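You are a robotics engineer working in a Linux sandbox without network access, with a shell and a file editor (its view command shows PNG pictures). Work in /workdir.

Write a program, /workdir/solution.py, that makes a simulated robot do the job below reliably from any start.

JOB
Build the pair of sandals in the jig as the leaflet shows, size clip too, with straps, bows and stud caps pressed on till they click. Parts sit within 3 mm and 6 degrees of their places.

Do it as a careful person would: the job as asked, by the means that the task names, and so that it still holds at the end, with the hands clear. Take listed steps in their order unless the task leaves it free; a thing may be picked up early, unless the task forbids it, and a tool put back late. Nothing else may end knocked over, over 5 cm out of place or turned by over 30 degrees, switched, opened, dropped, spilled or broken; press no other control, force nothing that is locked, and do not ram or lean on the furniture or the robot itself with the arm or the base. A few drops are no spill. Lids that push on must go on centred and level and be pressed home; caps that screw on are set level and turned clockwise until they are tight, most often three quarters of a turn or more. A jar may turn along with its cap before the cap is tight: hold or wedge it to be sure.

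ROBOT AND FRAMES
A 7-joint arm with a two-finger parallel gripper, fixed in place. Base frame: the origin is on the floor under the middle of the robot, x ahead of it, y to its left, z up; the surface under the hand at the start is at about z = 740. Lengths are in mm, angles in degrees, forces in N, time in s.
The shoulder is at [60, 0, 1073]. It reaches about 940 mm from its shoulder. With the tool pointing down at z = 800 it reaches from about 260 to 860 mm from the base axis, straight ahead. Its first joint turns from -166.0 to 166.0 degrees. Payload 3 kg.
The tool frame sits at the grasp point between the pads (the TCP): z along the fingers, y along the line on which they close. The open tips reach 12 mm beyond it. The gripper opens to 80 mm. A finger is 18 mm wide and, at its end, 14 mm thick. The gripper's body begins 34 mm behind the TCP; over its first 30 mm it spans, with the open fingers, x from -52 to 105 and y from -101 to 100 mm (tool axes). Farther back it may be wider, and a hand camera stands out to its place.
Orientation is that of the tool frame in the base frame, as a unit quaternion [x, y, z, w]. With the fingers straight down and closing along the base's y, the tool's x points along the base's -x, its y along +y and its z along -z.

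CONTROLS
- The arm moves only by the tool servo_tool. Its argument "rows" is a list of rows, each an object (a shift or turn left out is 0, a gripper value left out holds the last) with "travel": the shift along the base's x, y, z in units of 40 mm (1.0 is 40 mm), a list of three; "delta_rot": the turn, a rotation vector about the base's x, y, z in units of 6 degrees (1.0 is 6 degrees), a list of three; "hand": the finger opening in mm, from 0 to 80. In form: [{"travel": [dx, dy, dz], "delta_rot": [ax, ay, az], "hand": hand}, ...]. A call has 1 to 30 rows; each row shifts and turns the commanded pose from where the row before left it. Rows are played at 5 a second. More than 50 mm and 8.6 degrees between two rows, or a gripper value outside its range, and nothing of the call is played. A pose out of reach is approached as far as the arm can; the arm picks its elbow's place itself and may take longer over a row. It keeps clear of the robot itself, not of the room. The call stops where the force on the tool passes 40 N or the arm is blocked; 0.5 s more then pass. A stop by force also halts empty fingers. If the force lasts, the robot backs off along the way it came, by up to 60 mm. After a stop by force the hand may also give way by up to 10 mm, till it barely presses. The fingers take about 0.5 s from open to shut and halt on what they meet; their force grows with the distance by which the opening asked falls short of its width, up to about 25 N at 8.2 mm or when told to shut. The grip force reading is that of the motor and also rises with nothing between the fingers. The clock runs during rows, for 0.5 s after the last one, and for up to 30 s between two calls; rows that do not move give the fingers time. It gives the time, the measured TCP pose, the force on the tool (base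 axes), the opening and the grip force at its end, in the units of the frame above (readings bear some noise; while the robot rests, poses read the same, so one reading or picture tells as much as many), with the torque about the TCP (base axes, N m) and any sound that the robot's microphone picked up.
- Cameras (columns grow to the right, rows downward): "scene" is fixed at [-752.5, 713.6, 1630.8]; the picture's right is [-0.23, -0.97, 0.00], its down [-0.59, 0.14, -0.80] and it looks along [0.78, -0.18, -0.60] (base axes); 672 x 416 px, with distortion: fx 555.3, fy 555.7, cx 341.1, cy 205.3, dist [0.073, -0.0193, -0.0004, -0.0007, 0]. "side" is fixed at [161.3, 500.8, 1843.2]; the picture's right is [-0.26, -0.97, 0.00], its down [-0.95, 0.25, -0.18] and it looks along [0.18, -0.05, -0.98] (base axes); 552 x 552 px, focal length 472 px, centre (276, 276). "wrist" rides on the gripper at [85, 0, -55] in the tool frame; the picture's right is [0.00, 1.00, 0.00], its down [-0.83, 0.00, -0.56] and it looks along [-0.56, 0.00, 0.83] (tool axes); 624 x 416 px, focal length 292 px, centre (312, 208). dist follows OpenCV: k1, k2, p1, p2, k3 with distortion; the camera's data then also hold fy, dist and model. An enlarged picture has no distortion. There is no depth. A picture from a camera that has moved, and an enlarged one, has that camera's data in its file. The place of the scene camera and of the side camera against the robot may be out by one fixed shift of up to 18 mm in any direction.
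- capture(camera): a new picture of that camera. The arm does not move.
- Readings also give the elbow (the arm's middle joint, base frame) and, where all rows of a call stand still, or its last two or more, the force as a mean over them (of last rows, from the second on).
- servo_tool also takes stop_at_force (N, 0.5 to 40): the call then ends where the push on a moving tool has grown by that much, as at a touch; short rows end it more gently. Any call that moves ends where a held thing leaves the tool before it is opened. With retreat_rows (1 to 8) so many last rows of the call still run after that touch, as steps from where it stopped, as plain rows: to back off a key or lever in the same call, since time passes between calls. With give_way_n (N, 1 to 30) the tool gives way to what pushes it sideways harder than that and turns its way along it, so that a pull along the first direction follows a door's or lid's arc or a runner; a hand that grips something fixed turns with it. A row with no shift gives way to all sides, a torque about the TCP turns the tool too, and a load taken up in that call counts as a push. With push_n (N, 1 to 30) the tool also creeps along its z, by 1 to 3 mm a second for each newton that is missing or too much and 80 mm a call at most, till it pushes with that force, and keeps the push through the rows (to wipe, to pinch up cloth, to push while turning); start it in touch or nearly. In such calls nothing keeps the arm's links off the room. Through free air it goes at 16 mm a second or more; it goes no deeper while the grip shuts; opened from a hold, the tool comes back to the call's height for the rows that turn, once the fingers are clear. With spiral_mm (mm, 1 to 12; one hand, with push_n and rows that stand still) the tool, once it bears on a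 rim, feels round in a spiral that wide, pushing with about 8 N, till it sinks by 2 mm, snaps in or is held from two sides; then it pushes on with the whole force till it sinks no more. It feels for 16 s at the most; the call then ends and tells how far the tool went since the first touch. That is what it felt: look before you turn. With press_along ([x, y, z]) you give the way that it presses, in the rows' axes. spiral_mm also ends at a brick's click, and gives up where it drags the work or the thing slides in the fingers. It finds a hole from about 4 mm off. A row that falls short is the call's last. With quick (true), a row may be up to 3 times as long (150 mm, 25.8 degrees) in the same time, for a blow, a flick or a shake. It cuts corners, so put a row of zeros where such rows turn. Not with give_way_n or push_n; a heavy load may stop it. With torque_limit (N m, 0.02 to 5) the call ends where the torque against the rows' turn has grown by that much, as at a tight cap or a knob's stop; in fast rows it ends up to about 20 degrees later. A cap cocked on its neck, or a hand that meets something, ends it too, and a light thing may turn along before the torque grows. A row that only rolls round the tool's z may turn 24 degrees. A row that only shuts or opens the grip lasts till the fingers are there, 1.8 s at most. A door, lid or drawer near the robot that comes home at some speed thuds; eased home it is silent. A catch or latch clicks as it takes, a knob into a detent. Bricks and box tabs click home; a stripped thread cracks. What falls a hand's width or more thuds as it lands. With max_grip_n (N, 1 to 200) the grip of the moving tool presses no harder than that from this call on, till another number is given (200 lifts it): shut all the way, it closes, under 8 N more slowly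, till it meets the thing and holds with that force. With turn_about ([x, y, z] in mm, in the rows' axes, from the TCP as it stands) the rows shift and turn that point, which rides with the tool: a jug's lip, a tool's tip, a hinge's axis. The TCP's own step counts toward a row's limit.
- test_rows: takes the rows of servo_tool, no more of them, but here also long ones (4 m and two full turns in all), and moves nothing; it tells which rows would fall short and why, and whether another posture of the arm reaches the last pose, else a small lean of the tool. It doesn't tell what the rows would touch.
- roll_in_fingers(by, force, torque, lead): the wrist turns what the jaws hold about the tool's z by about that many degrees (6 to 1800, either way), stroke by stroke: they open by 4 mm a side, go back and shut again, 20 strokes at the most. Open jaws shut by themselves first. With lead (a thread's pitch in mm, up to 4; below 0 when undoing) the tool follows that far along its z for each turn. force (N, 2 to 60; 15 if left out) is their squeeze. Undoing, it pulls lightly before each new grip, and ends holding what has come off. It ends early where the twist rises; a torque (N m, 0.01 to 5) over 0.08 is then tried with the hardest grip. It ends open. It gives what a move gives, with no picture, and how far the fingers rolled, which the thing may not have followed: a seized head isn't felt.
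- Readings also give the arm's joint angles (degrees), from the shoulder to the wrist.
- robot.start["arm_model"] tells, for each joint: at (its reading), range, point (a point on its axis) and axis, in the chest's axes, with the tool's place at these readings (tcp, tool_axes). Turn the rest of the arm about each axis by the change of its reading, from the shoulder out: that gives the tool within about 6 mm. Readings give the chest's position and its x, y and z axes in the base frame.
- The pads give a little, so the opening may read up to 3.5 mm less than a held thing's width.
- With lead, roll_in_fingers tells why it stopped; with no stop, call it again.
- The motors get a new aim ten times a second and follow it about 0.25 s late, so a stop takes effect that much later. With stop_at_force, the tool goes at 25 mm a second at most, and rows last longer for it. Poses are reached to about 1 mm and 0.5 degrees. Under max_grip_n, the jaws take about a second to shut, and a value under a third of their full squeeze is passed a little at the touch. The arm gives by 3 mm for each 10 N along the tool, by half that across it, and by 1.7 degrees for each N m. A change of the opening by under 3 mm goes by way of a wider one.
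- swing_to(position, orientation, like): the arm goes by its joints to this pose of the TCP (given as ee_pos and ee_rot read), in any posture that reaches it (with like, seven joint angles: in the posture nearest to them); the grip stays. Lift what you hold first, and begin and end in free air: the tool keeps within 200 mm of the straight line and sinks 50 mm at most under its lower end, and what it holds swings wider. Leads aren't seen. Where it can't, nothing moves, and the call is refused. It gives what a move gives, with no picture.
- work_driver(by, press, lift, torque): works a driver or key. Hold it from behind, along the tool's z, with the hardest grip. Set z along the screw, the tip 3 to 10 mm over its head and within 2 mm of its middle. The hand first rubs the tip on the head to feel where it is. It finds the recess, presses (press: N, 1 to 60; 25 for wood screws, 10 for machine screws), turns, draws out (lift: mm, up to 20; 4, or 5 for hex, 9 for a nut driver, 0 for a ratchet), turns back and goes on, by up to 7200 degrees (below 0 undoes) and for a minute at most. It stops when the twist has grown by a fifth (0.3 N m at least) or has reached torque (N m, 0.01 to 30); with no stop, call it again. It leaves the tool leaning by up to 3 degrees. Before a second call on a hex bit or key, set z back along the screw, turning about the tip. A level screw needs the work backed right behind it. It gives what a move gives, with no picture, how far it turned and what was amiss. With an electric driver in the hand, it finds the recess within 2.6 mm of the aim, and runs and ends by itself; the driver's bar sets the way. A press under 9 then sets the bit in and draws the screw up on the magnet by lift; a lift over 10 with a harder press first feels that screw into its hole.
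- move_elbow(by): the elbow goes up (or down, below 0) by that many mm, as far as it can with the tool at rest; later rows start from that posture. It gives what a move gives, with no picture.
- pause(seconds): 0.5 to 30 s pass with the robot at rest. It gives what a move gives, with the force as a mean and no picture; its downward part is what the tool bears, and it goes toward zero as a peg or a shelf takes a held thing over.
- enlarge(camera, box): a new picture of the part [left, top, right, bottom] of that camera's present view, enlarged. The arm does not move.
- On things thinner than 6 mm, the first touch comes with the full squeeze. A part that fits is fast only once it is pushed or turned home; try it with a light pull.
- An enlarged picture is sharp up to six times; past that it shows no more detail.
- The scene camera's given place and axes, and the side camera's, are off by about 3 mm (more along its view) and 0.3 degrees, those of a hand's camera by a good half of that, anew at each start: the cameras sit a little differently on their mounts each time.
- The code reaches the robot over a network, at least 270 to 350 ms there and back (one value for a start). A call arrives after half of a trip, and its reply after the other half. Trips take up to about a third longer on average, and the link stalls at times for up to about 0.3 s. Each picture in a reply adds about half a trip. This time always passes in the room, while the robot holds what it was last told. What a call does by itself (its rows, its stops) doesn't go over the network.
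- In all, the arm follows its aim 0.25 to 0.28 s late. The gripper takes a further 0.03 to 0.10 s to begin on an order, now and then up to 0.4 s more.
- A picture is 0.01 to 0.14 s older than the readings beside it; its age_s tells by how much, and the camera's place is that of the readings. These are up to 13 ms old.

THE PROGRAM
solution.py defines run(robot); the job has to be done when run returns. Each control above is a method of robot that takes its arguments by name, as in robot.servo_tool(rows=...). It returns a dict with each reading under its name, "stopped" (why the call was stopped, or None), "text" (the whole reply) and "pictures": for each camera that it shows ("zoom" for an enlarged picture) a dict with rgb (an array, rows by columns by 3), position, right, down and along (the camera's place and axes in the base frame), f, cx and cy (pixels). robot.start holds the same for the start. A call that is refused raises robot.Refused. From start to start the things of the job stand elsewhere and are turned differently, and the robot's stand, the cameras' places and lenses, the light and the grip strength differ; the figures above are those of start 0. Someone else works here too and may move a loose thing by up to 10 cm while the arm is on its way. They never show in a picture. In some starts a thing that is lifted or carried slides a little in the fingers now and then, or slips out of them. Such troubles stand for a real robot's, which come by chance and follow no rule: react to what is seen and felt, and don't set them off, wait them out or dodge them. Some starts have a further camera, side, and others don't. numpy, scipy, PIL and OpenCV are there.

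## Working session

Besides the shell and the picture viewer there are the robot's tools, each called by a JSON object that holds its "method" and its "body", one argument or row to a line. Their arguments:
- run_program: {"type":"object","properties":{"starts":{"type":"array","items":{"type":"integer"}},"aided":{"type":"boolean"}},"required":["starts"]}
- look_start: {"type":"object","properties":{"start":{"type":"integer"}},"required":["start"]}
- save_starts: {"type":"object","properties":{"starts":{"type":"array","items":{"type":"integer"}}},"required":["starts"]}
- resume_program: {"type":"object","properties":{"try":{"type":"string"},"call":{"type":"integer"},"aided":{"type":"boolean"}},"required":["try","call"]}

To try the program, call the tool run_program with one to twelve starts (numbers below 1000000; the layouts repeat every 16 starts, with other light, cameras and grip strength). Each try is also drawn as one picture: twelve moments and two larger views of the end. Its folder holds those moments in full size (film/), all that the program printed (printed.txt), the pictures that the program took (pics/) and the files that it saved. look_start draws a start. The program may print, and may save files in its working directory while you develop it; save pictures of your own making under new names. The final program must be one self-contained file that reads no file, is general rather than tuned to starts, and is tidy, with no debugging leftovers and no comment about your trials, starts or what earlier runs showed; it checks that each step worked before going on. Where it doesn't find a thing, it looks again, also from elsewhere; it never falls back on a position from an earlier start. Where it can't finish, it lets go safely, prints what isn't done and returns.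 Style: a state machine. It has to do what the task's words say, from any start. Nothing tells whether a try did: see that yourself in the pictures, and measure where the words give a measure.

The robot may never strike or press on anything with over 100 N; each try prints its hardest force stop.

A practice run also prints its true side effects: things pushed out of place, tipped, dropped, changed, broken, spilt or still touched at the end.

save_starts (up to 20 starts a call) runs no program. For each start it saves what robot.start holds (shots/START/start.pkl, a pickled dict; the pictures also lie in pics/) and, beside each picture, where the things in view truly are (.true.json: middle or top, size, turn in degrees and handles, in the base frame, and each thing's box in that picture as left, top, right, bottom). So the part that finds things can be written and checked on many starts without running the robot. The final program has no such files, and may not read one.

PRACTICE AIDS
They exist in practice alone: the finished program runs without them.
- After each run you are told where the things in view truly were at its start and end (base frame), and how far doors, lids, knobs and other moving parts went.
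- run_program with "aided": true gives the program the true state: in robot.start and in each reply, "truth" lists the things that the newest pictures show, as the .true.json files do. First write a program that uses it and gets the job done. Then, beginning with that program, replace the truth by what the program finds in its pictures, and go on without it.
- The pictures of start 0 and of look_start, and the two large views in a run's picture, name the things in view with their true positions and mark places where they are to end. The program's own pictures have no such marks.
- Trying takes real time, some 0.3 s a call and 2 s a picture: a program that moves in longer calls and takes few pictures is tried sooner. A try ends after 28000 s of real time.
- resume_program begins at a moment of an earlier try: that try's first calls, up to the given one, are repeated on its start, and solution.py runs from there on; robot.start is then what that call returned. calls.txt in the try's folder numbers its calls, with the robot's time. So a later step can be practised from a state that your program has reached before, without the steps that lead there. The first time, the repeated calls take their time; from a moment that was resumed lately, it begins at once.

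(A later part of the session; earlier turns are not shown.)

```bash
cd /workdir && cat src/c_plan.py
```

```text
# ---------------------------------------------------------------- the bench

@dataclass(eq=False)
class Part:
    shape: Shape
    frame: np.ndarray
    sure: bool = False
    hemmed_in: bool = False
    failures: int = 0

    @property
    def middle(self):
        return self.shape.middle(self.frame)

    @property
    def solids(self):
        return self.shape.placed(self.frame)


def solids_of(parts):
    return [solid for part in parts for solid in part.solids]


def widen(image, cells):
    return cv2.dilate(image, cv2.getStructuringElement(cv2.MORPH_ELLIPSE, (2 * cells + 1,) * 2))


class Bench:
    """A plan of the table round the jig: where it is bare, and how high its fixtures stand."""

    CELL = 2.
    CORNER = np.array([-700., -400.])
    CELLS = (475, 700)
    WORK_HALF = 530.
    RACK_TOP, PEG_TOP, UNKNOWN_TOP = 20., 45., 110.
    PEG = (-84., -34., 0.)
    LEAFLET_HALF, LEAFLET_DEPTH, LEAFLET_TOP, LEAFLET_SLOPE = 211., 260., 275., 2.2

    def __init__(self, jig):
        self.jig, self.table = jig, jig[2, 3]
        self.to_jig = inv(jig)
        row, column = np.indices(self.CELLS, np.float32)
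        self.x, self.y = column * self.CELL + self.CORNER[0], row * self.CELL + self.CORNER[1]
        self.fixed = np.where(self.y > 170, self.LEAFLET_TOP, self.UNKNOWN_TOP).astype(np.float32)
        self.bare, self.top, self.usable = np.zeros((3,) + self.CELLS, np.uint8)
        self.leaflet, self.screens, self.pegs = None, [], []

    def cells(self, points):
        return (apply(self.to_jig, points)[..., :2] - self.CORNER) / self.CELL

    def may_hold(self, points):
        return sample(self.usable, self.cells(points), False) > 0

    def backdrop(self, view):
        """The mask of where a picture has the table behind it."""
        coarse = np.dstack(np.meshgrid(*(np.arange(1.5, size, 4) for size in view.size)))
        mask = sample(self.top, self.cells(view.on_level(coarse, self.table)), False)
        return cv2.resize(cv2.erode(mask, np.ones((3, 3), np.uint8)), view.size, interpolation=cv2.INTER_NEAREST)

    def bears(self, part):
        """Whether a part could rest so: on the table, or over something that stands on it."""
        cells = self.cells(apply(part.frame, part.shape.probes[0][1]))
        afloat = part.shape.bottom(part.frame) > self.table + 10 and sample(self.bare, cells, False).mean() > .8
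        return self.may_hold(part.middle) and not afloat

    def stamp(self, heights, solids):
        for solid in solids:
            corners = self.cells(solid)
            low = np.maximum(corners.min(0).astype(int) - 1, 0)
            patch = heights[low[1]:max(int(corners[:, 1].max()) + 2, 0), low[0]:max(int(corners[:, 0].max()) + 2, 0)]
            if patch.size:
                top = np.zeros_like(patch)
                cv2.fillConvexPoly(top, cv2.convexHull(np.round((corners - low) * 16).astype(np.int32)),
                                   float(apply(self.to_jig, solid)[:, 2].max()), shift=4)
                np.maximum(patch, top, out=patch)
        return heights

    def footprint(self, solids, cells=0):
        return widen(self.stamp(np.zeros(self.CELLS, np.float32), solids), cells) > 0

    def shown(self, views, colour, z=0., where=...):
        """How many pictures show the colour at each cell, at a height, and how many show the cell at all."""
        x, y = self.x[where], self.y[where]
        places = apply(self.jig, np.stack([x, y, np.full_like(x, z)], -1))
        shown, seen = np.zeros((2,) + x.shape, np.float32)
        for view in views:
            pixels = view.project(places)
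            clear = sample(view.layer('open'), pixels, False)
            shown += clear * (sample(view.layer(colour), pixels, False) > .5)
            seen += clear
        return shown, seen

    def chart_table(self, views):
        """Finds the table's extent and the leaflet on it."""
        shown, seen = self.shown(views, 'table')
        self.bare = cv2.morphologyEx((shown > 0).astype(np.uint8), cv2.MORPH_OPEN, np.ones((3, 3), np.uint8))
        broad = cv2.morphologyEx((shown > .6 * seen).astype(np.uint8), cv2.MORPH_OPEN, np.ones((11, 11), np.uint8))
        self.top = top = np.zeros_like(self.bare)
        if broad.any():
            cv2.fillConvexPoly(top, cv2.convexHull(cv2.findNonZero(broad)), 1)
        paper = (self.shown(views, 'white', 4)[0] - shown) / np.maximum(seen, 1) * widen(top, 4)
        self.chart_leaflet(paper)
        self.usable = widen(top, 2) & (True if self.leaflet is None else self.leaflet == 0)

    def chart_leaflet(self, paper):
        """Finds the leaflet, which stands like a tent, by the long edge along which paper meets the table."""
        def local(x, y, angle):
            c, s = np.cos(np.radians(angle)), np.sin(np.radians(angle))
            return c * x + s * y, c * y - s * x

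        x, y = np.meshgrid(np.arange(-130, 131) * self.CELL, np.arange(-60, 61) * self.CELL)
        best = (.45, None, None)
        for angle in np.arange(-24, 24.1, 1.5):
            along, behind = local(x, y, angle)
            sheet = (abs(along) < self.LEAFLET_HALF) & (behind > 0)
            pattern = (abs(along) < self.LEAFLET_HALF + 30) * (abs(behind) < 14) * np.where(sheet, 1., -1.)
            score = cv2.filter2D(paper, -1, pattern / abs(pattern).sum(), borderType=cv2.BORDER_CONSTANT)
            score *= (self.y > JIG_HALF) & (self.y < 330)
            if score.max() > best[0]:
                best = (score.max(), score.argmax(), angle)
        _, cell, angle = best
        if cell is None:
            return
        x, y = self.x.flat[cell], self.y.flat[cell]
        along, behind = local(self.x - x, self.y - y, angle)
        inside = (abs(along) < self.LEAFLET_HALF + 2) & (behind < self.LEAFLET_DEPTH)
        self.leaflet = (inside * np.clip((behind + 4) * self.LEAFLET_SLOPE, 0, self.LEAFLET_TOP)).astype(np.float32)
        gable = [(0, 0), (self.LEAFLET_DEPTH / 2, self.LEAFLET_TOP), (self.LEAFLET_DEPTH, 0)]
        tent = prism(gable, -self.LEAFLET_HALF, self.LEAFLET_HALF, axis=0)
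        self.screens = [apply(self.jig @ shift(x, y) @ turn(z=angle), tent)]

    def chart_fixtures(self, views, parts):
        """Gives a height to all that is neither bare table nor a part."""
        for part in parts:
            lift = part.frame[2, 3] - self.table
            if part.shape is INSTEP_STRAP and part.frame[2, 2] > .95 and lift < 12:
                self.pegs.append(apply(INSTEP_STRAP.twin_nearest(part.frame, self.jig), self.PEG))
        soles = [part for part in parts if part.shape.side]
        racked = [part for part in soles if part.frame[2, 3] > self.table + 16 and not self.on_jig(part)]
        shown, seen = self.shown(views, 'cork', 12)
        wood = cv2.morphologyEx((shown > .7 * seen).astype(np.uint8), cv2.MORPH_CLOSE, np.ones((13, 13), np.uint8))
        wood = cv2.morphologyEx(wood, cv2.MORPH_OPEN, np.ones((3, 3), np.uint8)) > 0
        wood &= ~self.footprint(solids_of(soles), 3)
        wood |= self.footprint(solids_of(racked), 3)
        wood &= ~self.footprint(JIG.placed(self.jig), 2)
        heights = self.stamp(wood * np.float32(self.RACK_TOP), JIG.placed(self.jig))
        self.stamp(heights, [prism(circle(8, *peg[:2]), self.table + self.PEG_TOP) for peg in self.pegs])
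        if self.leaflet is not None:
            heights = np.maximum(heights, self.leaflet)
        unknown = (self.usable > 0) & (self.bare == 0) & (widen(heights, 4) == 0) & ~self.footprint(solids_of(parts), 4)
        unknown &= cv2.erode(self.usable, np.ones((9, 9), np.uint8)) > 0
        unknown = cv2.morphologyEx(unknown.astype(np.uint8), cv2.MORPH_OPEN, np.ones((3, 3), np.uint8)) > 0
        for z in np.arange(5, (self.LEAFLET_TOP if self.leaflet is None else self.UNKNOWN_TOP) + 10, 10):
            heights[unknown] = z
            unknown[unknown] = self.shown(views, 'table', z, unknown)[0] == 0
        self.fixed = heights

    def near_jig(self, part):
        return abs(apply(self.to_jig, part.middle)[:2]).max() < JIG_HALF + 75

    def on_jig(self, part):
        return (abs(apply(self.to_jig @ part.frame, part.shape.corners)[:, :2]).max(1) < JIG_HALF - 4).any()


BODY_SKIN = skin(HAND_SOLIDS, 13)
HAND_CORNERS = np.vstack(HAND_SOLIDS)
FINGER_SKIN = skin(finger_solids(0)[:2], 4.5)


class Terrain:
    """The heights of the fixtures and of some parts, and how the hand stands to them."""

    TIP_GAP, BODY_GAP = .6, 4.

    def __init__(self, bench, parts):
        self.bench = bench
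        self.exact = bench.stamp(bench.fixed.copy(), solids_of(parts))
        self.tight, self.roomy, self.wide = (widen(self.exact, cells) for cells in (1, 4, 10))

    def depth(self, heights, frames, points):
        """How deep the deepest of the points lies under the surface, for each frame."""
        depths = [np.zeros(0)]
        for first in range(0, len(frames), 200):
            local = apply(self.bench.to_jig @ frames[first:first + 200], points)
            cells = (local[..., :2] - Bench.CORNER) / Bench.CELL
            depths.append((sample(heights, cells, False) - local[..., 2]).max(1))
        return np.concatenate(depths)

    @staticmethod
    def fingers(*openings):
        return np.vstack(mirrored([FINGER_SKIN + (0, opening / 2, 0) for opening in openings], (1, -1, 1)))

    def lift_to_grip(self, tools, hold):
        """How far each tool pose must rise for the fingers to work freely, and for them to have room to spare."""
        fingers = self.fingers(hold.width + 7, hold.opening + 1)
        body = self.depth(self.roomy, tools, BODY_SKIN) + self.BODY_GAP
        return (np.maximum(self.depth(self.tight, tools, fingers) + self.TIP_GAP, body),
                np.maximum(self.depth(self.roomy, tools, fingers) + self.TIP_GAP, body + 6))

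    def lift_to_pass(self, tools, load=None):
        """How far each tool pose must rise to pass well over everything."""
        points = [BODY_SKIN, self.fingers(10, 45, 80)] + ([] if load is None else [load])
        return self.depth(np.maximum(self.wide, 38), tools, np.vstack(points)) + 18

    def hides(self, point, eyes):
        """Whether something stands between a point and each eye."""
        rays = point + unit(eyes - point)[:, None] * np.arange(8, 160, 4.)[:, None]
        return (sample(self.exact, self.bench.cells(rays), False) > rays[..., 2] - self.bench.table).any(1)

    def free_spots(self, radius, shoulder):
        """Places on the bare table, in easy reach, with room round them."""
        bench = self.bench
        room = cv2.distanceTransform(bench.usable & (self.exact == 0), cv2.DIST_L2, 5) * Bench.CELL
        base = apply(bench.to_jig, shoulder)
        reach = np.hypot(bench.x - base[0], bench.y - base[1])
        merit = np.minimum(room, radius + 35) - .2 * np.maximum(abs(reach - 560) - 70, 0) - .02 * abs(bench.x)
        merit -= .5 * np.maximum(180 - np.maximum(abs(bench.x), abs(bench.y)), 0)
        merit[(room < min(radius, 38) + 6) | (abs(bench.x) > 430)] = -np.inf
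        spots = []
        while len(spots) < 6 and np.isfinite(merit.max()):
            x, y = bench.x.flat[merit.argmax()], bench.y.flat[merit.argmax()]
            spots.append(apply(bench.jig, (x, y, 0)))
            merit[np.hypot(bench.x - x, bench.y - y) < 90] = -np.inf
        return spots


# ---------------------------------------------------------------- reach and grips

class Arm:
    """Which tool poses the arm takes with ease, elbow up and wrist not flipped."""

    UPPER, FORE, WRIST_OFFSET, HAND = 326.6, 392.8, 88., 207.

    def __init__(self, start):
        model = start['arm_model']
        self.shoulder = np.array(start['chest position']) + np.array(model['point'][0]) @ np.array(start['chest axes'])
        self.roll_range = np.array(model['range'][6])

    def bearing(self, point):
        offset = point - self.shoulder
        return np.degrees(np.arctan2(offset[..., 1], offset[..., 0]))

    def strain(self, tools):
        """A cost for each pose; infinite where it is out of reach."""
        axis = tools[..., :3, 2]
        flange = tools[..., :3, 3] - self.HAND * axis - self.shoulder
        forearm = unit(flange * (1, 1, 0))
        for _ in range(4):
            offset = unit(forearm - dot(forearm, axis)[..., None] * axis)
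            wrist = flange - self.WRIST_OFFSET * offset
            span, outward = norm(wrist, axis=-1), unit(wrist * (1, 1, 0))
            bend = np.arccos(np.clip((self.FORE ** 2 + span ** 2 - self.UPPER ** 2) / (2 * self.FORE * span), -1, 1))
            slope = (np.arcsin(wrist[..., 2] / span) - bend - np.radians(12.1))[..., None]
            forearm = outward * np.cos(slope) + UP * np.sin(slope)
        flex = np.degrees(np.arccos(np.clip(dot(forearm, axis), -1, 1)))
        twist = np.degrees(np.arccos(np.clip(dot(unit(np.cross(forearm, axis)), np.cross(UP, outward)), -1, 1)))
        back = -tools[..., :3, 0]
        roll = np.degrees(np.arctan2(dot(np.cross(offset, back), axis), dot(offset, back)))
        spare = np.ptp(self.roll_range) / 2 - abs(wrap(roll - self.roll_range.mean()))
        possible = ((span < 716) & (norm(wrist[..., :2], axis=-1) > 180) & (norm(tools[..., :2, 3], axis=-1) > 280)
                    & (flex > 10) & (flex < 165) & (twist < 100) & (spare > 12))
        cost = ((np.maximum(span - 680, 0) / 14) ** 2 + (twist / 60) ** 2 + (np.maximum(25 - flex, 0) / 8) ** 2
                + (np.maximum(40 - spare, 0) / 14) ** 2 + abs(roll) / 120)
        return np.where(possible, cost, np.inf)

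    def sweep(self, start, end):
        """Poses from one to the other, round the shoulder, rolling the way that the wrist allows."""
        ends = []
        for frame in (start, end):
            bearing = self.bearing(frame[:3, 3])
            local = turn(z=-bearing) @ frame
            lean = tipping(-UP, local[:3, 2])
            level = turn(*-lean) @ local
            spin = wrap(np.degrees(np.arctan2(-level[1, 0], -level[0, 0])), -180 - self.roll_range.mean())
            ends.append([bearing, norm((frame[:3, 3] - self.shoulder)[:2]), frame[2, 3], lean[0], lean[1], spin])
        change = np.subtract(ends[1], ends[0])
        change[0] = wrap(change[0])
        length = norm([np.radians(change[0]) * max(ends[0][1], ends[1][1]), change[1], change[2]])
        angle = abs(change[0] + change[5]) + norm(change[3:5])
        share = np.linspace(0, 1, int(max(length / 36, angle / 7)) + 2)
        bearing, radius, z, lean_x, lean_y, spin = (ends[0] + np.outer(share, change)).T
        return (shift(*self.shoulder[:2]) @ turn(z=bearing) @ shift(radius, 0, z) @ turn(lean_x, lean_y)
                @ turn(z=spin) @ DOWN)


def way_out(tools):
    """The direction nearest to straight up in which the fingers can leave what lies between them."""
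    closing = tools[..., :3, 1]
    return unit(UP - closing * closing[..., 2:])


def lean_cost(tools):
    lean = np.degrees(np.arccos(np.clip(-tools[..., 2, 2], -1, 1)))
    return np.where((lean < 72) & (abs(tools[..., 2, 1]) < .7), (lean / 25) ** 2, np.inf)


Grip = namedtuple('Grip', 'cost hold tool grasp')
Grip.__doc__ = 'A way to pick a part: the tool pose in the base frame, and in the frame of the part.'


class Planner:
    """Chooses how to grip a part so that it can be seated, at once or after laying it down."""

    DETOUR = 14.

    def __init__(self, arm, terrain, shape, seat, accept):
        self.arm, self.terrain, self.shape, self.seat, self.accept = arm, terrain, shape, seat, accept
        self.numbers, flip, pitch, aside = grid(range(len(shape.holds)), (0, 180), range(-180, 180, 5), (0, -4, 4))
        points, spins = (np.array([getattr(hold, key) for hold in shape.holds]) for key in ('point', 'spin'))
        self.grasps = (pose(points[self.numbers]) @ turn(z=spins[self.numbers] + flip) @ DOWN @ turn(y=pitch)
                       @ shift(aside, 0, -4))

    @cached_property
    def seating(self):
        """The costs, grasps and holds with which the part can be pressed home."""
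        costs, _, grasps = self.fit(self.seat, self.grasps, self.numbers)
        able = np.isfinite(costs) & np.array([hold.seats for hold in self.shape.holds])[self.numbers]
        return costs[able], grasps[able], self.numbers[able]

    def fit(self, frame, grasps, numbers):
        """Backs each grasp off till the hand is free of its surroundings; gives costs, tool poses and grasps."""
        twins = (frame @ self.shape.twins)[:, None]
        tools = twins @ grasps
        costs = self.arm.strain(tools) + lean_cost(tools)
        for number, hold in enumerate(self.shape.holds):
            chosen = np.isfinite(costs) & (numbers == number)
            some = tools[chosen]
            lift, comfort = (np.maximum(need, 0) for need in self.terrain.lift_to_grip(some, hold))
            way = way_out(some)
            tools[chosen] = pose(way * (lift / way[:, 2])[:, None]) @ some
            costs[chosen] += np.where(lift < 14, .02 * lift ** 2 + .5 * np.minimum(comfort - lift, 6), np.inf)
        best = costs.argmin(0), np.arange(len(grasps))
        return costs[best], tools[best], (inv(twins) @ tools)[best]

    def firmness(self, grasp, hold):
        """The cost of a grasp in itself: off the middle of the pads, or with the part in the hand's way."""
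        x, _, z = apply(inv(grasp), hold.point)
        points = apply(inv(grasp), self.shape.skin)
        across, aside, ahead = abs(points[:, 0]), abs(points[:, 1]), points[:, 2]
        gap = hold.opening / 2 - 2 if hold.skew else hold.width / 2 + 1.5
        in_way = (across < 10) & (ahead < 12.5) & (aside > gap) & (aside < hold.opening / 2 + 19)
        in_way |= (across < 55) & (ahead < -31)
        if z > 11.2 or abs(x) > 7.5 or in_way.any():
            return np.inf
        return hold.cost + .1 * (x ** 2 + (z - 4) ** 2)

    def grips(self, frame, extra, grasps, numbers):
        costs, tools, grasps = self.fit(frame, grasps, numbers)
        grips = [Grip(cost + self.firmness(grasp, self.shape.holds[number]), self.shape.holds[number], tool, grasp)
                 for cost, tool, grasp, number in zip(costs + extra, tools, grasps, numbers) if np.isfinite(cost)]
        return sorted((grip for grip in grips if np.isfinite(grip.cost)), key=lambda grip: grip.cost)

    def direct_grips(self, frame):
        return self.grips(frame, *self.seating)

    def any_grips(self, frame):
        """Grips that lift the part at all; askew only if there are hardly any others."""
        grips = self.grips(frame, 0, self.grasps, self.numbers)
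        for number, hold in enumerate(self.shape.holds if len(grips) < 8 else []):
            own = self.numbers == number
            for skew in hold.skew * np.array([-1, -.5, .5, 1] if hold.skew else []):
                swing = about(hold.point, turn(*skew * frame[2, :3]))
                grips += self.grips(frame, abs(skew) / 4, swing @ self.grasps[own], self.numbers[own])
        return sorted(grips, key=lambda grip: grip.cost)

    def seated_tool(self, grasp, hold, slack=0.):
        """The easiest tool pose that has the part in its seat, or None."""
        tools = self.seat @ self.shape.twins @ grasp
        lift, comfort = self.terrain.lift_to_grip(tools, hold)
        costs = self.arm.strain(tools) + lean_cost(tools) + .5 * np.clip(comfort, 0, 6)
        costs[lift > slack] = np.inf
        return next((tools[k] for k in np.argsort(costs)[:4] if np.isfinite(costs[k]) and self.accept(tools[k])), None)

    def stops(self):
        """All the ways in which the part could lie on a free piece of table, and their tilts."""
        shape, bench = self.shape, self.terrain.bench
        frames = (turn(z=np.arange(0, 360, 20))[:, None] @ shape.rests).reshape(-1, 4, 4)
        frames = pose(-np.c_[shape.middle(frames)[:, :2], shape.bottom(frames)]) @ frames
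        spots = np.reshape(self.terrain.free_spots(shape.radius, self.arm.shoulder), (-1, 3))
        frames = (pose(spots)[:, None] @ frames).reshape(-1, 4, 4)
        frames = frames[(self.terrain.depth(self.terrain.roomy, frames, shape.skin) < 1)
                        & bench.may_hold(apply(frames, shape.probes[0][1])).all(1)]
        return frames, np.degrees(np.arccos(np.clip(frames[:, 2, 2], -1, 1)))

    def lay_down(self, grips, tilt_now=np.inf):
        """The cheapest grip and tool pose to lay the part where it can be picked for its seat, or more upright."""
        shape = self.shape
        stops, tilts = self.stops()
        if not len(stops) or not grips:
            return np.inf, None, None
        twins = shape.twins[::max(1, len(shape.twins) // 4)]
        errors = (0, -14, 14, -28, 28) if shape in (BOW, CAP, CLIP, HEEL_STRAP) else (0,)
        options = []
        for number, grip in enumerate(grips):
            for error in errors:
                tools = stops[:, None] @ twins @ grip.grasp @ turn(y=error)
                stop, _ = np.nonzero(tools[..., 2, 2] < -.3)
                tools = tools[tools[..., 2, 2] < -.3]
                tools = shift(z=shape.bottom(stops[stop]) - shape.bottom(tools @ inv(grip.grasp))) @ tools
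                costs = grip.cost + self.arm.strain(tools) + lean_cost(tools) + (error / 7) ** 2 + tilts[stop] / 3
                good = np.isfinite(costs) & (apply(tools, HAND_CORNERS)[..., 2].min(1) > self.terrain.bench.table + 2)
                options += zip(costs[good], stop[good], [number] * good.sum(), tools[good])
        best, onward = (np.inf, None, None), {}
        for cost, stop, number, tool in sorted(options, key=lambda option: option[0])[:3000]:
            if cost + 4 >= best[0] or len(onward) >= 40:
                break
            lift = self.terrain.lift_to_grip(tool[None], grips[number].hold)[0][0]
            if lift > 3:
                continue
            if stop not in onward:
                following = self.direct_grips(stops[stop])
                onward[stop] = following[0].cost if following else 60 if tilts[stop] < tilt_now - 30 else np.inf
            if cost + onward[stop] < best[0] - 1 and self.accept(tool) and self.accept(grips[number].tool):
                best = cost + onward[stop], grips[number], shift(z=max(lift - Terrain.TIP_GAP, 0)) @ tool
        return best

    def choose(self, frame, to_seat):
        """The grip for a part that lies so, and whether it goes to its seat in that grip."""
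        direct = self.direct_grips(frame)[:8] if to_seat else []
        direct = next((grip for grip in direct if self.accept(grip.tool)
                       and self.seated_tool(grip.grasp, grip.hold, .5) is not None), None)
        if direct and direct.cost < self.DETOUR + 8:
            return direct, True
        grips = self.any_grips(frame)
        tilt = np.degrees(np.arccos(np.clip(frame[2, 2], -1, 1))) if to_seat else np.inf
        cost, grip, _ = self.lay_down(grips[::len(grips) // 50 + 1], tilt)
        return (direct, True) if direct and direct.cost < cost + self.DETOUR else (grip, False)
```

```bash
cd /workdir && cat src/d_hand.py
```

```text
# ---------------------------------------------------------------- the hand

class Trouble(Exception):
    """A move did not go as it should."""


class Slipped(Trouble):
    """The part is no longer between the fingers."""


class Hand:
    """Moves the tool and takes pictures; poses are kept in the frame of the hand camera's readings."""

    STILL = {'travel': [0, 0, 0]}
    GIVE = np.array([.15, .15, .4])  # mm for each newton

    def __init__(self, robot):
        self.robot, self.eye, self.arm = robot, Eye(), Arm(robot.start)
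        self.offset, self.twist, self.pictures = np.zeros(3), np.zeros(3), 0
        self.last_sound = self.held_width = None
        self.note(robot.start)
        self.lens = self.register(robot.start['pictures']['wrist'])

    def note(self, reading):
        self.reading, self.opening = reading, reading['grip_width']
        self.measured = pose(reading['ee_pos'], Rotation.from_quat(reading['ee_rot']).as_matrix())
        self.frame = pose(self.offset) @ about(self.measured[:3, 3], turn(*self.twist)) @ self.measured
        self.last_sound = [self.last_sound, *re.findall('snap|pop', str(reading.get('heard')))][-1]

    def register(self, picture):
        view = View(picture, self.eye, self.opening)
        self.pictures += 1
        gain = max(1 / self.pictures, .12)
        self.offset += gain * (view.tool[:3, 3] - self.measured[:3, 3] - self.offset)
        self.twist += gain * (turn_between(self.measured, view.tool) - self.twist)
        self.frame = view.tool
        return view

    def look(self, point=None, radius=None):
        """A picture; of just the surroundings of a point, if one is given."""
        size = self.lens.size
        middle, half = size / 2, size / 2
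        if point is not None:
            local = apply(inv(self.frame @ CAMERA @ self.eye.mount), point)
            depth = max(local[2], 20)
            half = half * np.clip(self.lens.focal * radius * norm(local) / depth ** 2 / half[1], 1 / 6, 1)
            middle = np.clip(local[:2] / depth * self.lens.focal + self.lens.middle, half, size - half)
        frame = np.round(np.r_[middle - half, middle + half]).astype(int).tolist()
        return self.register(self.robot.enlarge(camera='wrist', box=frame)['pictures']['zoom'])

    def play(self, rows, **options):
        self.note(self.robot.servo_tool(rows=rows, **options))
        if self.held_width and self.opening < .5 * self.held_width:
            self.held_width = None
            raise Slipped('it slipped from the fingers')
        return self.reading['stopped']

    def rows(self, frames):
        """Rows from the present pose through the frames, in whole millimetres as the arm takes them."""
        frames = np.array([self.frame, *frames])
        steps = np.diff(np.round(frames[:, :3, 3] - frames[0, :3, 3]), axis=0)
        return [{'travel': (step / 40).tolist(), 'delta_rot': (angle / 6).tolist()}
                for step, angle in zip(steps, turn_between(frames[:-1], frames[1:]))]

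    def follow(self, corners, step=38., guard=None):
        """Goes straight from pose to pose. With a guard, tells whether that much force ended the move."""
        frames = [self.frame]
        for corner in corners:
            start = frames[-1]
            travel, angle = corner[:3, 3] - start[:3, 3], turn_between(start, corner)
            count = int(np.ceil(max(norm(travel) / step, norm(angle) / 7.5, 1)))
            share = np.arange(1, count + 1)[:, None] / count
            frames += list(pose(share * travel) @ about(start[:3, 3], turn(*(share * angle).T)) @ start)
        frames = frames[1:] + frames[-1:]
        for first in range(0, len(frames), 30):
            if not self.near(frames[first], 46, 8.5):
                raise Trouble('the arm fell short')
            if self.play(self.rows(frames[first:first + 30]), **({'stop_at_force': guard} if guard else {})):
                if guard:
                    return True
                self.play([self.STILL] * 2)
                raise Trouble('the arm was stopped')
        return False

    def near(self, goal, distance, angle):
        return (abs(goal[:3, 3] - self.frame[:3, 3]).max() < distance
                and abs(turn_between(self.frame, goal)).max() < angle)

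    def settle(self, goal):
        """Comes as near to a pose close by as the arm's steps allow."""
        for attempt in range(3):
            if self.near(goal, .55 + .12 * attempt, .3 + .08 * attempt):
                break
            self.follow([goal], 10)
        if not self.near(goal, 2, 1.5):
            raise Trouble('the arm fell short')

    def travel(self, goal, terrain, load=None):
        """Goes up, over everything and down to the goal."""
        path = self.arm.sweep(self.frame, goal)
        floor = path[:, 2, 3] + terrain.lift_to_pass(path, load)
        line = np.linspace(max(path[0, 2, 3], floor[0]), max(path[-1, 2, 3], floor[-1]), len(path))
        heights = np.maximum(line, ndimage.maximum_filter1d(floor, 3))
        path[:, 2, 3] = np.minimum(np.maximum.accumulate(heights), np.maximum.accumulate(heights[::-1])[::-1])
        rise = [path[0]] * 2 if path[0, 2, 3] > self.frame[2, 3] + 1 else []
        sink = [path[-1], goal] if path[-1, 2, 3] > goal[2, 3] + 1 else []
        self.follow([*rise, *path[1:], *sink])
        if not self.near(goal, 12, 6):
            raise Trouble('the arm fell short')

    def can_reach(self, goal):
        """Asks the robot whether it gets to the goal by way of a pose above it."""
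        path = self.arm.sweep(shift(z=max(goal[2, 3] + 70 - self.frame[2, 3], 0)) @ self.frame, shift(z=70) @ goal)
        path = path[np.unique(np.linspace(0, len(path) - 1, 12).astype(int))]
        try:
            return 'would fall short' not in self.robot.test_rows(rows=self.rows([*path, goal]))
        except self.robot.Refused:
            return False

    def spread(self, opening):
        self.held_width = None
        if abs(opening - self.opening) > 3:
            self.play([{'hand': float(opening)}, self.STILL])

    def pinch(self, width):
        """Shuts the fingers and tells whether something of that width is between them."""
        self.play([{'hand': 0}, self.STILL, self.STILL])
        self.held_width = width if -4 < self.opening - width < 2.5 else None
        return bool(self.held_width)

    def at_height(self, z):
        return shift(z=z - self.frame[2, 3]) @ self.frame

    def feel_in(self, force):
        """Circles under a light downward push till the part sinks, then takes the push off."""
        self.play([self.STILL] * 3, push_n=force, spiral_mm=3, press_along=[0, 0, -1], stop_at_force=20)
        push = np.array(self.reading['wrist_force'])
        if norm(push) > 3:
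            self.play([{'travel': (push * self.GIVE / 40).tolist()}, self.STILL])

    def rise(self, height, step=12., guard=None):
        return self.follow([pose(way_out(self.frame) * height) @ self.frame], step, guard)

    def aiming(self, camera, bearing, pitch):
        """Tool poses that put the camera at a place; a pitch of 34 degrees has it look straight down."""
        tools = turn(z=bearing) @ DOWN @ turn(y=pitch)
        return pose(camera - apply(tools, CAMERA[:3, 3])) @ tools

    def within_reach(self, tool):
        """The pose, drawn toward easy reach as far as is needed."""
        offset = (tool[:3, 3] - self.arm.shoulder) * (1, 1, 0)
        tools = pose(np.outer(np.linspace(0, 1, 30), 500 * unit(offset) - offset)) @ tool
        return tools[np.argmax(self.arm.strain(tools) < 4)]

    def viewpoints(self, point, radius, count, terrain, variant=0):
        """Tool poses that show a point well, from directions as different as can be."""
        distance = 165 + .8 * radius + 15 * (variant % 3)
        around, slant, pitch, spin = grid(np.arange(0, 360, 30) + 11 * variant, (12, 24, 36, 46), (-12, 0, 15, 30),
                                          (-70, -35, 0, 35, 70))
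        bearing = self.arm.bearing(point)
        sights = (turn(z=bearing + around) @ turn(y=slant))[:, :3, 2]
        tools = self.aiming(point + distance * sights, bearing + spin, pitch)
        x, y, z = apply(inv(tools @ CAMERA), point).T
        margin = radius / distance
        costs = self.arm.strain(tools) + ((slant - 34) / 10) ** 2 + abs(spin) / 50 + pitch ** 2 / 900
        good = np.isfinite(costs) & (abs(x / z) < 1 - margin) & (y / z > margin - .68) & (y / z < .25 - .7 * margin)
        good[good] = terrain.lift_to_pass(tools[good]) < 0
        tools, sights = tools[good], sights[good]
        costs = costs[good] + 6 * terrain.hides(point, point + distance * sights)
        chosen = []
        for _ in range(min(count, len(tools))):
            last = chosen[-1] if chosen else self.frame
            best = np.argmin(costs + norm(turn_between(tools, last), axis=1) / 60)
            chosen.append(tools[best])
            costs = costs + 14 * np.exp(-(norm(sights - sights[best], axis=1) / .7) ** 2)
        return chosen
```

```bash
cd /workdir && sed -n 1,330p src/e_machine.py
```

```text
# ---------------------------------------------------------------- the state machine

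class State(Enum):
    FIND_JIG = auto()
    CALIBRATE = auto()
    SURVEY = auto()
    CHOOSE = auto()
    LOCATE = auto()
    PICK = auto()
    LAY_DOWN = auto()
    CARRY = auto()
    INSERT = auto()
    VERIFY = auto()
    RECOVER = auto()
    PARK = auto()
    DONE = auto()


def describe(step):
    return f"{'left' if step.side == LEFT else 'right'} {step.shape.name}"


def report(*words):
    print(*words)


class Builder:
    """One method for each state; each does its work and gives the next state."""

    TABLE = 740.
    GOOD_FIT = .45
    TRIES_PER_STEP = 18
    NUDGES = (0, 0, 1.5, -1.5)

    def __init__(self, robot):
        self.robot, self.hand = robot, Hand(robot)
        self.bench = None
        self.loose, self.built, self.misses, self.unchecked = [], {}, [], []
        self.part = self.sighted = self.hold = self.pinched = self.in_hand = None
        self.to_seat = False
        self.tries = self.surveys = self.troubles = self.most_built = 0

    def run(self, state):
        while state is not State.DONE:
            try:
                state = getattr(self, state.name.lower())()
            except (Trouble, self.robot.Refused) as trouble:
                report(f'{state.name.lower()}: {trouble}')
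                self.troubles += 1
                state = State.DONE if state is State.PARK else State.RECOVER if self.troubles < 40 else State.PARK
        left = [describe(step) for step in STEPS if (step.shape, step.side) not in self.built]
        report('Not done: ' + ', '.join(left) if left else 'Both sandals are built.')

    # ------------------------------------------------------------ what is known

    @property
    def step(self):
        return next((step for step in STEPS if (step.shape, step.side) not in self.built), None)

    def seat(self, step):
        """Where a step's part belongs, by the last sight of the part that takes it."""
        if step.host is JIG:
            return self.bench.jig @ step.seat
        if (step.host, step.side) in self.built:
            return self.built[step.host, step.side].frame @ step.seat
        return self.seat(next(s for s in STEPS if s.shape is step.host and s.side == step.side)) @ step.seat

    def is_seated(self, step, frame):
        """Whether a step's part, lying so, is in its place. A stack of soles has some play in its pocket."""
        seat = self.seat(step)
        distance, angle = step.shape.apart(frame, seat)
        if not step.shape.side:
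            return distance < 3 and angle < 8 if step.clicks else distance < 2 and angle < 5
        ends = apply(inv(seat) @ frame, [(0, -PIN_Y, 0), (0, PIN_Y, 0)])
        return ends[:, 2].max() < 2 and norm(ends.mean(0)[:2]) < (1.8 if step.host is JIG else 4.5) and angle < 4

    def terrain(self, without=None):
        return Terrain(self.bench, [part for part in [*self.loose, *self.built.values()] if part is not without])

    def planner(self):
        shape = self.part.shape
        step = min((step for step in STEPS if step.shape is shape), key=lambda step: (shape, step.side) in self.built)
        return Planner(self.hand.arm, self.terrain(self.part), shape, self.seat(step), self.hand.can_reach)

    def lookalikes(self, part):
        """The solids of other things that a part's outline could be mixed up with."""
        return solids_of(other for other in self.built.values()
                         if other is not part and other.shape.colour == part.shape.colour)

    def views_of(self, point, radius, count, part=None):
        hand, terrain, views = self.hand, self.terrain(), []
        for tool in hand.viewpoints(point, radius, count, self.terrain(part), self.tries - 1):
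            hand.travel(tool, terrain)
            hand.spread(80)
            views.append(hand.look(point, radius))
        return views

    # ------------------------------------------------------------ getting to know the bench

    def find_jig(self):
        hand = self.hand
        first = hand.arm.bearing(hand.frame[:3, 3])
        hand.spread(80)
        hand.rise(max(self.TABLE + 380 - hand.frame[2, 3], 1), 38)
        views = []
        for bearing in first + np.array([0, 35, -35, 70, -70, 105, -105]):
            camera = hand.arm.shoulder * (1, 1, 0) + apply(turn(z=bearing), (450, 0, self.TABLE + 500))
            hand.follow(hand.arm.sweep(hand.frame, hand.aiming(camera, bearing, 18))[1:])
            views.append(hand.look())
            pixels = np.vstack([view.rgb[view.layer('open') > 0][::7] for view in views])
            bright = cv2.threshold(pixels[:, 0].copy(), 0, 1, cv2.THRESH_OTSU)[0]
            hand.eye.table_colour = np.median(pixels[pixels[:, 0] > bright], axis=0)
            match = find_jig(views[-1], self.TABLE)
            if match and match.score > .6 and sample(views[-1].layer('open'), views[-1].project(match.frame[:3, 3])):
                self.bench = Bench(match.frame)
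                return State.CALIBRATE
        self.tries += 1
        return State.FIND_JIG if self.tries < 2 else State.PARK

    def calibrate(self):
        hand, jig, terrain, views = self.hand, self.bench.jig, self.terrain(), []
        middle = apply(jig, (0, 0, JIG_TOP))
        bearing = hand.arm.bearing(middle)
        for spin, pitch, distance in ((0, 30, 400), (-70, 5, 300), (-60, 34, 250), (0, 0, 290), (0, 30, 240),
                                      (75, 34, 250), (80, 5, 300), (150, 30, 330)):
            sight = apply(turn(z=bearing + spin) @ DOWN @ turn(y=pitch + 10 - 34), UP)
            hand.travel(hand.within_reach(hand.aiming(middle - distance * sight, bearing + spin, pitch)), terrain)
            views.append(hand.look(middle, 150 if views else 400))
        strips = apply(jig, np.column_stack(grid(range(-90, 91, 4), [*range(-200, -120, 4), *range(120, 160, 4)], 0)))
        pixels = views[0].project(strips)
        pixels = pixels[sample(views[0].layer('open'), pixels, False) > 0]
        hand.eye.table_colour = np.median(sample(views[0].rgb, pixels), axis=0)
        jig = calibrate(hand.eye, jig, views)
        if refine(JIG, jig, views, LEVEL, 1).score < .6:
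            hand.eye.mount, self.bench = np.eye(4), None
            raise Trouble('the jig does not fit its pictures')
        self.bench = Bench(jig)
        return State.SURVEY

    def survey(self):
        """Looks over the whole bench, from other places each time, and lists the loose parts."""
        hand, bench, terrain, views = self.hand, self.bench, self.terrain(), []
        dx, dy, height = [(0, 0, 330), (40, -35, 350), (-45, 25, 310)][self.surveys % 3]
        stations = [(-330, -170, 20), (-110, -200, 20), (110, -150, 20), (330, -200, 20),
                    (420, 100, 15), (280, 20, 10), (110, -20, 10), (-90, 40, 10), (-250, 110, 15), (-380, -10, 10)]
        for x, y, pitch in stations:
            tool = hand.aiming(np.array([x + dx, y + dy, height]), 90, pitch)
            hand.travel(hand.within_reach(bench.jig @ tool), terrain)
            hand.spread(80)
            views.append(hand.look())
        self.surveys += 1
        self.tries += 1
        bench.chart_table(views)
        before, self.loose = self.loose, []
        for family in FAMILIES:
            wanted = sum(step.shape in family and (step.shape, step.side) not in self.built for step in STEPS)
            if not wanted:
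                continue
            search = Search(views, bench, self.lookalikes(Part(family[0], None)))
            matches = search.find(family, 3)
            parts = [Part(match.shape, match.frame) for match in sorted(matches, key=self.doubt)]
            for part in list(filter(bench.bears, parts))[:wanted]:
                same = [old for old in before if old.shape in family and norm(old.middle - part.middle) < 5]
                part.hemmed_in = part.shape.small and bench.near_jig(part)
                self.loose.append(same[0] if same and same[0].sure else part)
        bench.chart_fixtures(views, [*self.loose, *self.built.values()])
        return State.CHOOSE

    def doubt(self, match):
        """A match counts for less far from the jig, and where a close look has found nothing."""
        middle = match.shape.middle(match.frame)
        remoteness = max(norm(middle - self.bench.jig[:3, 3]) - 430, 0) / 600
        return remoteness + .2 * sum(norm(middle - miss) < 20 for miss in self.misses) - match.score

    # ------------------------------------------------------------ picking

    def choose(self):
        """Takes the next step's part, after any that is in the way or that the sandals would shut in."""
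        step, sighted, self.sighted = self.step, self.sighted, None
        if self.unchecked:
            return State.VERIFY
        if step is None or self.tries > self.TRIES_PER_STEP:
            return State.PARK
        kin = [part for part in self.loose
               if part.shape is step.shape or part.shape in family_of(step.shape) and not part.sure]
        if not kin:
            return State.SURVEY
        wanted = min(kin, key=lambda part: (part.failures + 1.5 * (part.shape is not step.shape), part is not sighted,
                                            norm(part.middle - self.seat(step)[:3, 3])))
        in_way = [part for part in self.loose if part is not wanted and part.failures < 2
                  and (self.bench.on_jig(part) or wanted.failures > 1 and self.crowds(part, wanted)
                       or part.hemmed_in and step.shape is TOE_STRAP)]
        self.to_seat = not in_way
        self.part = in_way[0] if in_way else wanted
        return State.PICK if self.part is sighted else State.LOCATE

    @staticmethod
    def crowds(part, other):
        return not part.shape.side and norm(part.middle - other.middle) < part.shape.radius + other.shape.radius + 25

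    def locate(self):
        """Looks at the chosen part closely, to learn what it is and just how it lies."""
        part = self.part
        self.tries += 1
        views = self.views_of(part.middle, part.shape.radius + 14, 3, part)
        search = Search(views, self.bench, self.lookalikes(part))
        match = max((search.match(shape, part.middle, 16 if shape.small else 4) for shape in family_of(part.shape)),
                    key=lambda match: match.score)
        if match.score < self.GOOD_FIT:
            report(f'The {part.shape.name} is not where it was seen.')
            part.sure = False
            self.misses.append(part.middle)
            return State.SURVEY
        self.sighted = part if norm(match.shape.middle(match.frame) - part.middle) < 10 else None
        part.shape, part.frame, part.sure = match.shape, match.frame, True
        if part.hemmed_in:
            finished = Terrain(self.bench, [Part(step.shape, self.seat(step)) for step in STEPS])
            part.hemmed_in = len(Planner(self.hand.arm, finished, part.shape, None, None).any_grips(part.frame)) < 4
        return State.CHOOSE

    def pick(self):
        hand, part, shape = self.hand, self.part, self.part.shape
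        grip, self.to_seat = self.planner().choose(part.frame, self.to_seat)
        part.failures += 1
        if grip is None:
            report(f'There is no way to grip the {shape.name} as it lies.')
            return State.CHOOSE
        self.hold, way = grip.hold, way_out(grip.tool)
        tips = apply(grip.tool, Terrain.fingers(grip.hold.opening))[:, 2].min()
        above = pose(way * (apply(part.frame, shape.corners)[:, 2].max() + 8 - tips) / way[2])
        hand.spread(grip.hold.opening)
        hand.travel(above @ grip.tool, self.terrain())
        hand.settle(above @ grip.tool)
        view = hand.look(part.middle, shape.radius + 10)
        if refine(shape, part.frame, [view], [.3] * 6, 1, [view.clear_of(self.lookalikes(part))]).score < .25:
            report(f'The {shape.name} has moved.')
            return State.CHOOSE
        hand.follow([pose(way * 3) @ grip.tool], 4, guard=6)
        hand.follow([grip.tool], 1, guard=5)
        if not hand.near(grip.tool, 2, 1.5):
            raise Trouble('the fingers met something')
        if not hand.pinch(grip.hold.width):
            hand.spread(grip.hold.opening)
            raise Trouble('the fingers did not get the part')
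        self.pinched = self.in_hand = self.centred(inv(hand.frame) @ grip.tool @ inv(grip.grasp))
        self.loose.remove(part)
        if shape is self.step.shape and self.is_seated(self.step, part.frame):
            hand.last_sound = None
            hand.follow([shift(z=-7) @ hand.frame], 1, guard=8)
            return self.leave_seated()
        if hand.rise(16, 3, guard=14):
            hand.spread(grip.hold.opening)
            raise Trouble('the part does not come free')
        return State.CARRY if self.to_seat else State.LAY_DOWN

    def centred(self, in_hand):
        """A part's pose in the tool frame once the pads have squared and centred it."""
        axis = (in_hand @ turn(z=self.hold.spin))[:3, 1]
        point = apply(in_hand, self.hold.point)
        return shift(y=-point[1]) @ about(point, turn(*tipping(axis, np.array([0, np.sign(axis[1]), 0])))) @ in_hand

    def measure_in_hand(self):
        """Looks how the part sits between the fingers; it may have slid or swung since the last look."""
        hand, shape = self.hand, self.part.shape
        view = hand.look(shape.middle(hand.frame @ self.in_hand), shape.radius + 8)
        clear = [view.clear_of(self.lookalikes(self.part), fingers=not shape.small)]

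        def fit(in_hand, spread, reach):
            return refine(shape, view.tool @ in_hand, [view], spread, reach, clear, view.tool[:3, :3])

        point = apply(self.in_hand, self.hold.point)
        shifted = [shift(x, 0, z) @ self.in_hand for x, z in ((0, 0), (0, 5), (0, -5), (5, 0), (-5, 0))]
        swung = [about(point, turn(y=angle)) @ self.in_hand for angle in (-30, -12, 0, 12, 30)]
        best = fit(self.pinched, (.1, .4, .1, .3, .25, .7), 1.5)
        slide = .2 if shape.small else 2
        for starts, swing, margin in ((shifted, .25, .08), (swung, 6, .25 if shape is CAP else .1)):
            spread = (slide, .4, slide, .4, swing, .8)
            slid = max((fit(start, spread, 4) for start in starts), key=lambda match: match.score)
            if slid.score > best.score + margin:
                best = slid
        if best.score > .3:
            self.in_hand = inv(view.tool) @ best.frame

    def carry_to(self, tool):
        self.hand.travel(tool, self.terrain(), apply(self.in_hand, self.part.shape.skin))

    def lay_down(self):
        """Lays the held part on a free piece of table, to be gripped anew."""
        hand, part = self.hand, self.part
        self.measure_in_hand()
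        tool = self.planner().lay_down([Grip(0, self.hold, hand.frame, inv(self.in_hand))])[2]
        if tool is None:
            tool = part.frame @ inv(self.in_hand)
        frame = tool @ self.in_hand
        self.carry_to(shift(z=14) @ tool)
        self.measure_in_hand()
        tool = frame @ inv(self.in_hand)
        hand.follow([shift(z=10) @ tool], 5, guard=6)
        hand.follow([shift(z=-1) @ tool], 1, guard=3)
        part.frame = hand.frame @ self.in_hand
        self.loose.append(part)
        self.let_go()
        part.failures = 0
        return State.CHOOSE

    def let_go(self):
        self.hand.spread(self.hold.opening)
        self.hand.rise(30)

    # ------------------------------------------------------------ seating

    def carry(self):
        """Brings the part over its seat, if the grip still allows it to be seated."""
        self.measure_in_hand()
        tool = self.planner().seated_tool(inv(self.in_hand), self.hold, 1.5)
        if tool is None:
            return State.LAY_DOWN
        self.carry_to(shift(z=self.step.depth + 12) @ tool)
        return State.INSERT

    def insert(self):
        """Lines the part up by sight and presses it in; where it won't go, lifts it and lines it up again."""
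        hand, step = self.hand, self.step
        self.unchecked = [step.side, -step.side] if step is STEPS[-1] else [step.side]
        for nudge in self.NUDGES:
            self.measure_in_hand()
            tool = step.shape.twin_nearest(self.seat(step), hand.frame @ self.in_hand) @ inv(self.in_hand)
            if self.terrain().lift_to_grip(tool[None], self.hold)[0][0] > 2 or np.isinf(hand.arm.strain(tool)):
                break
```

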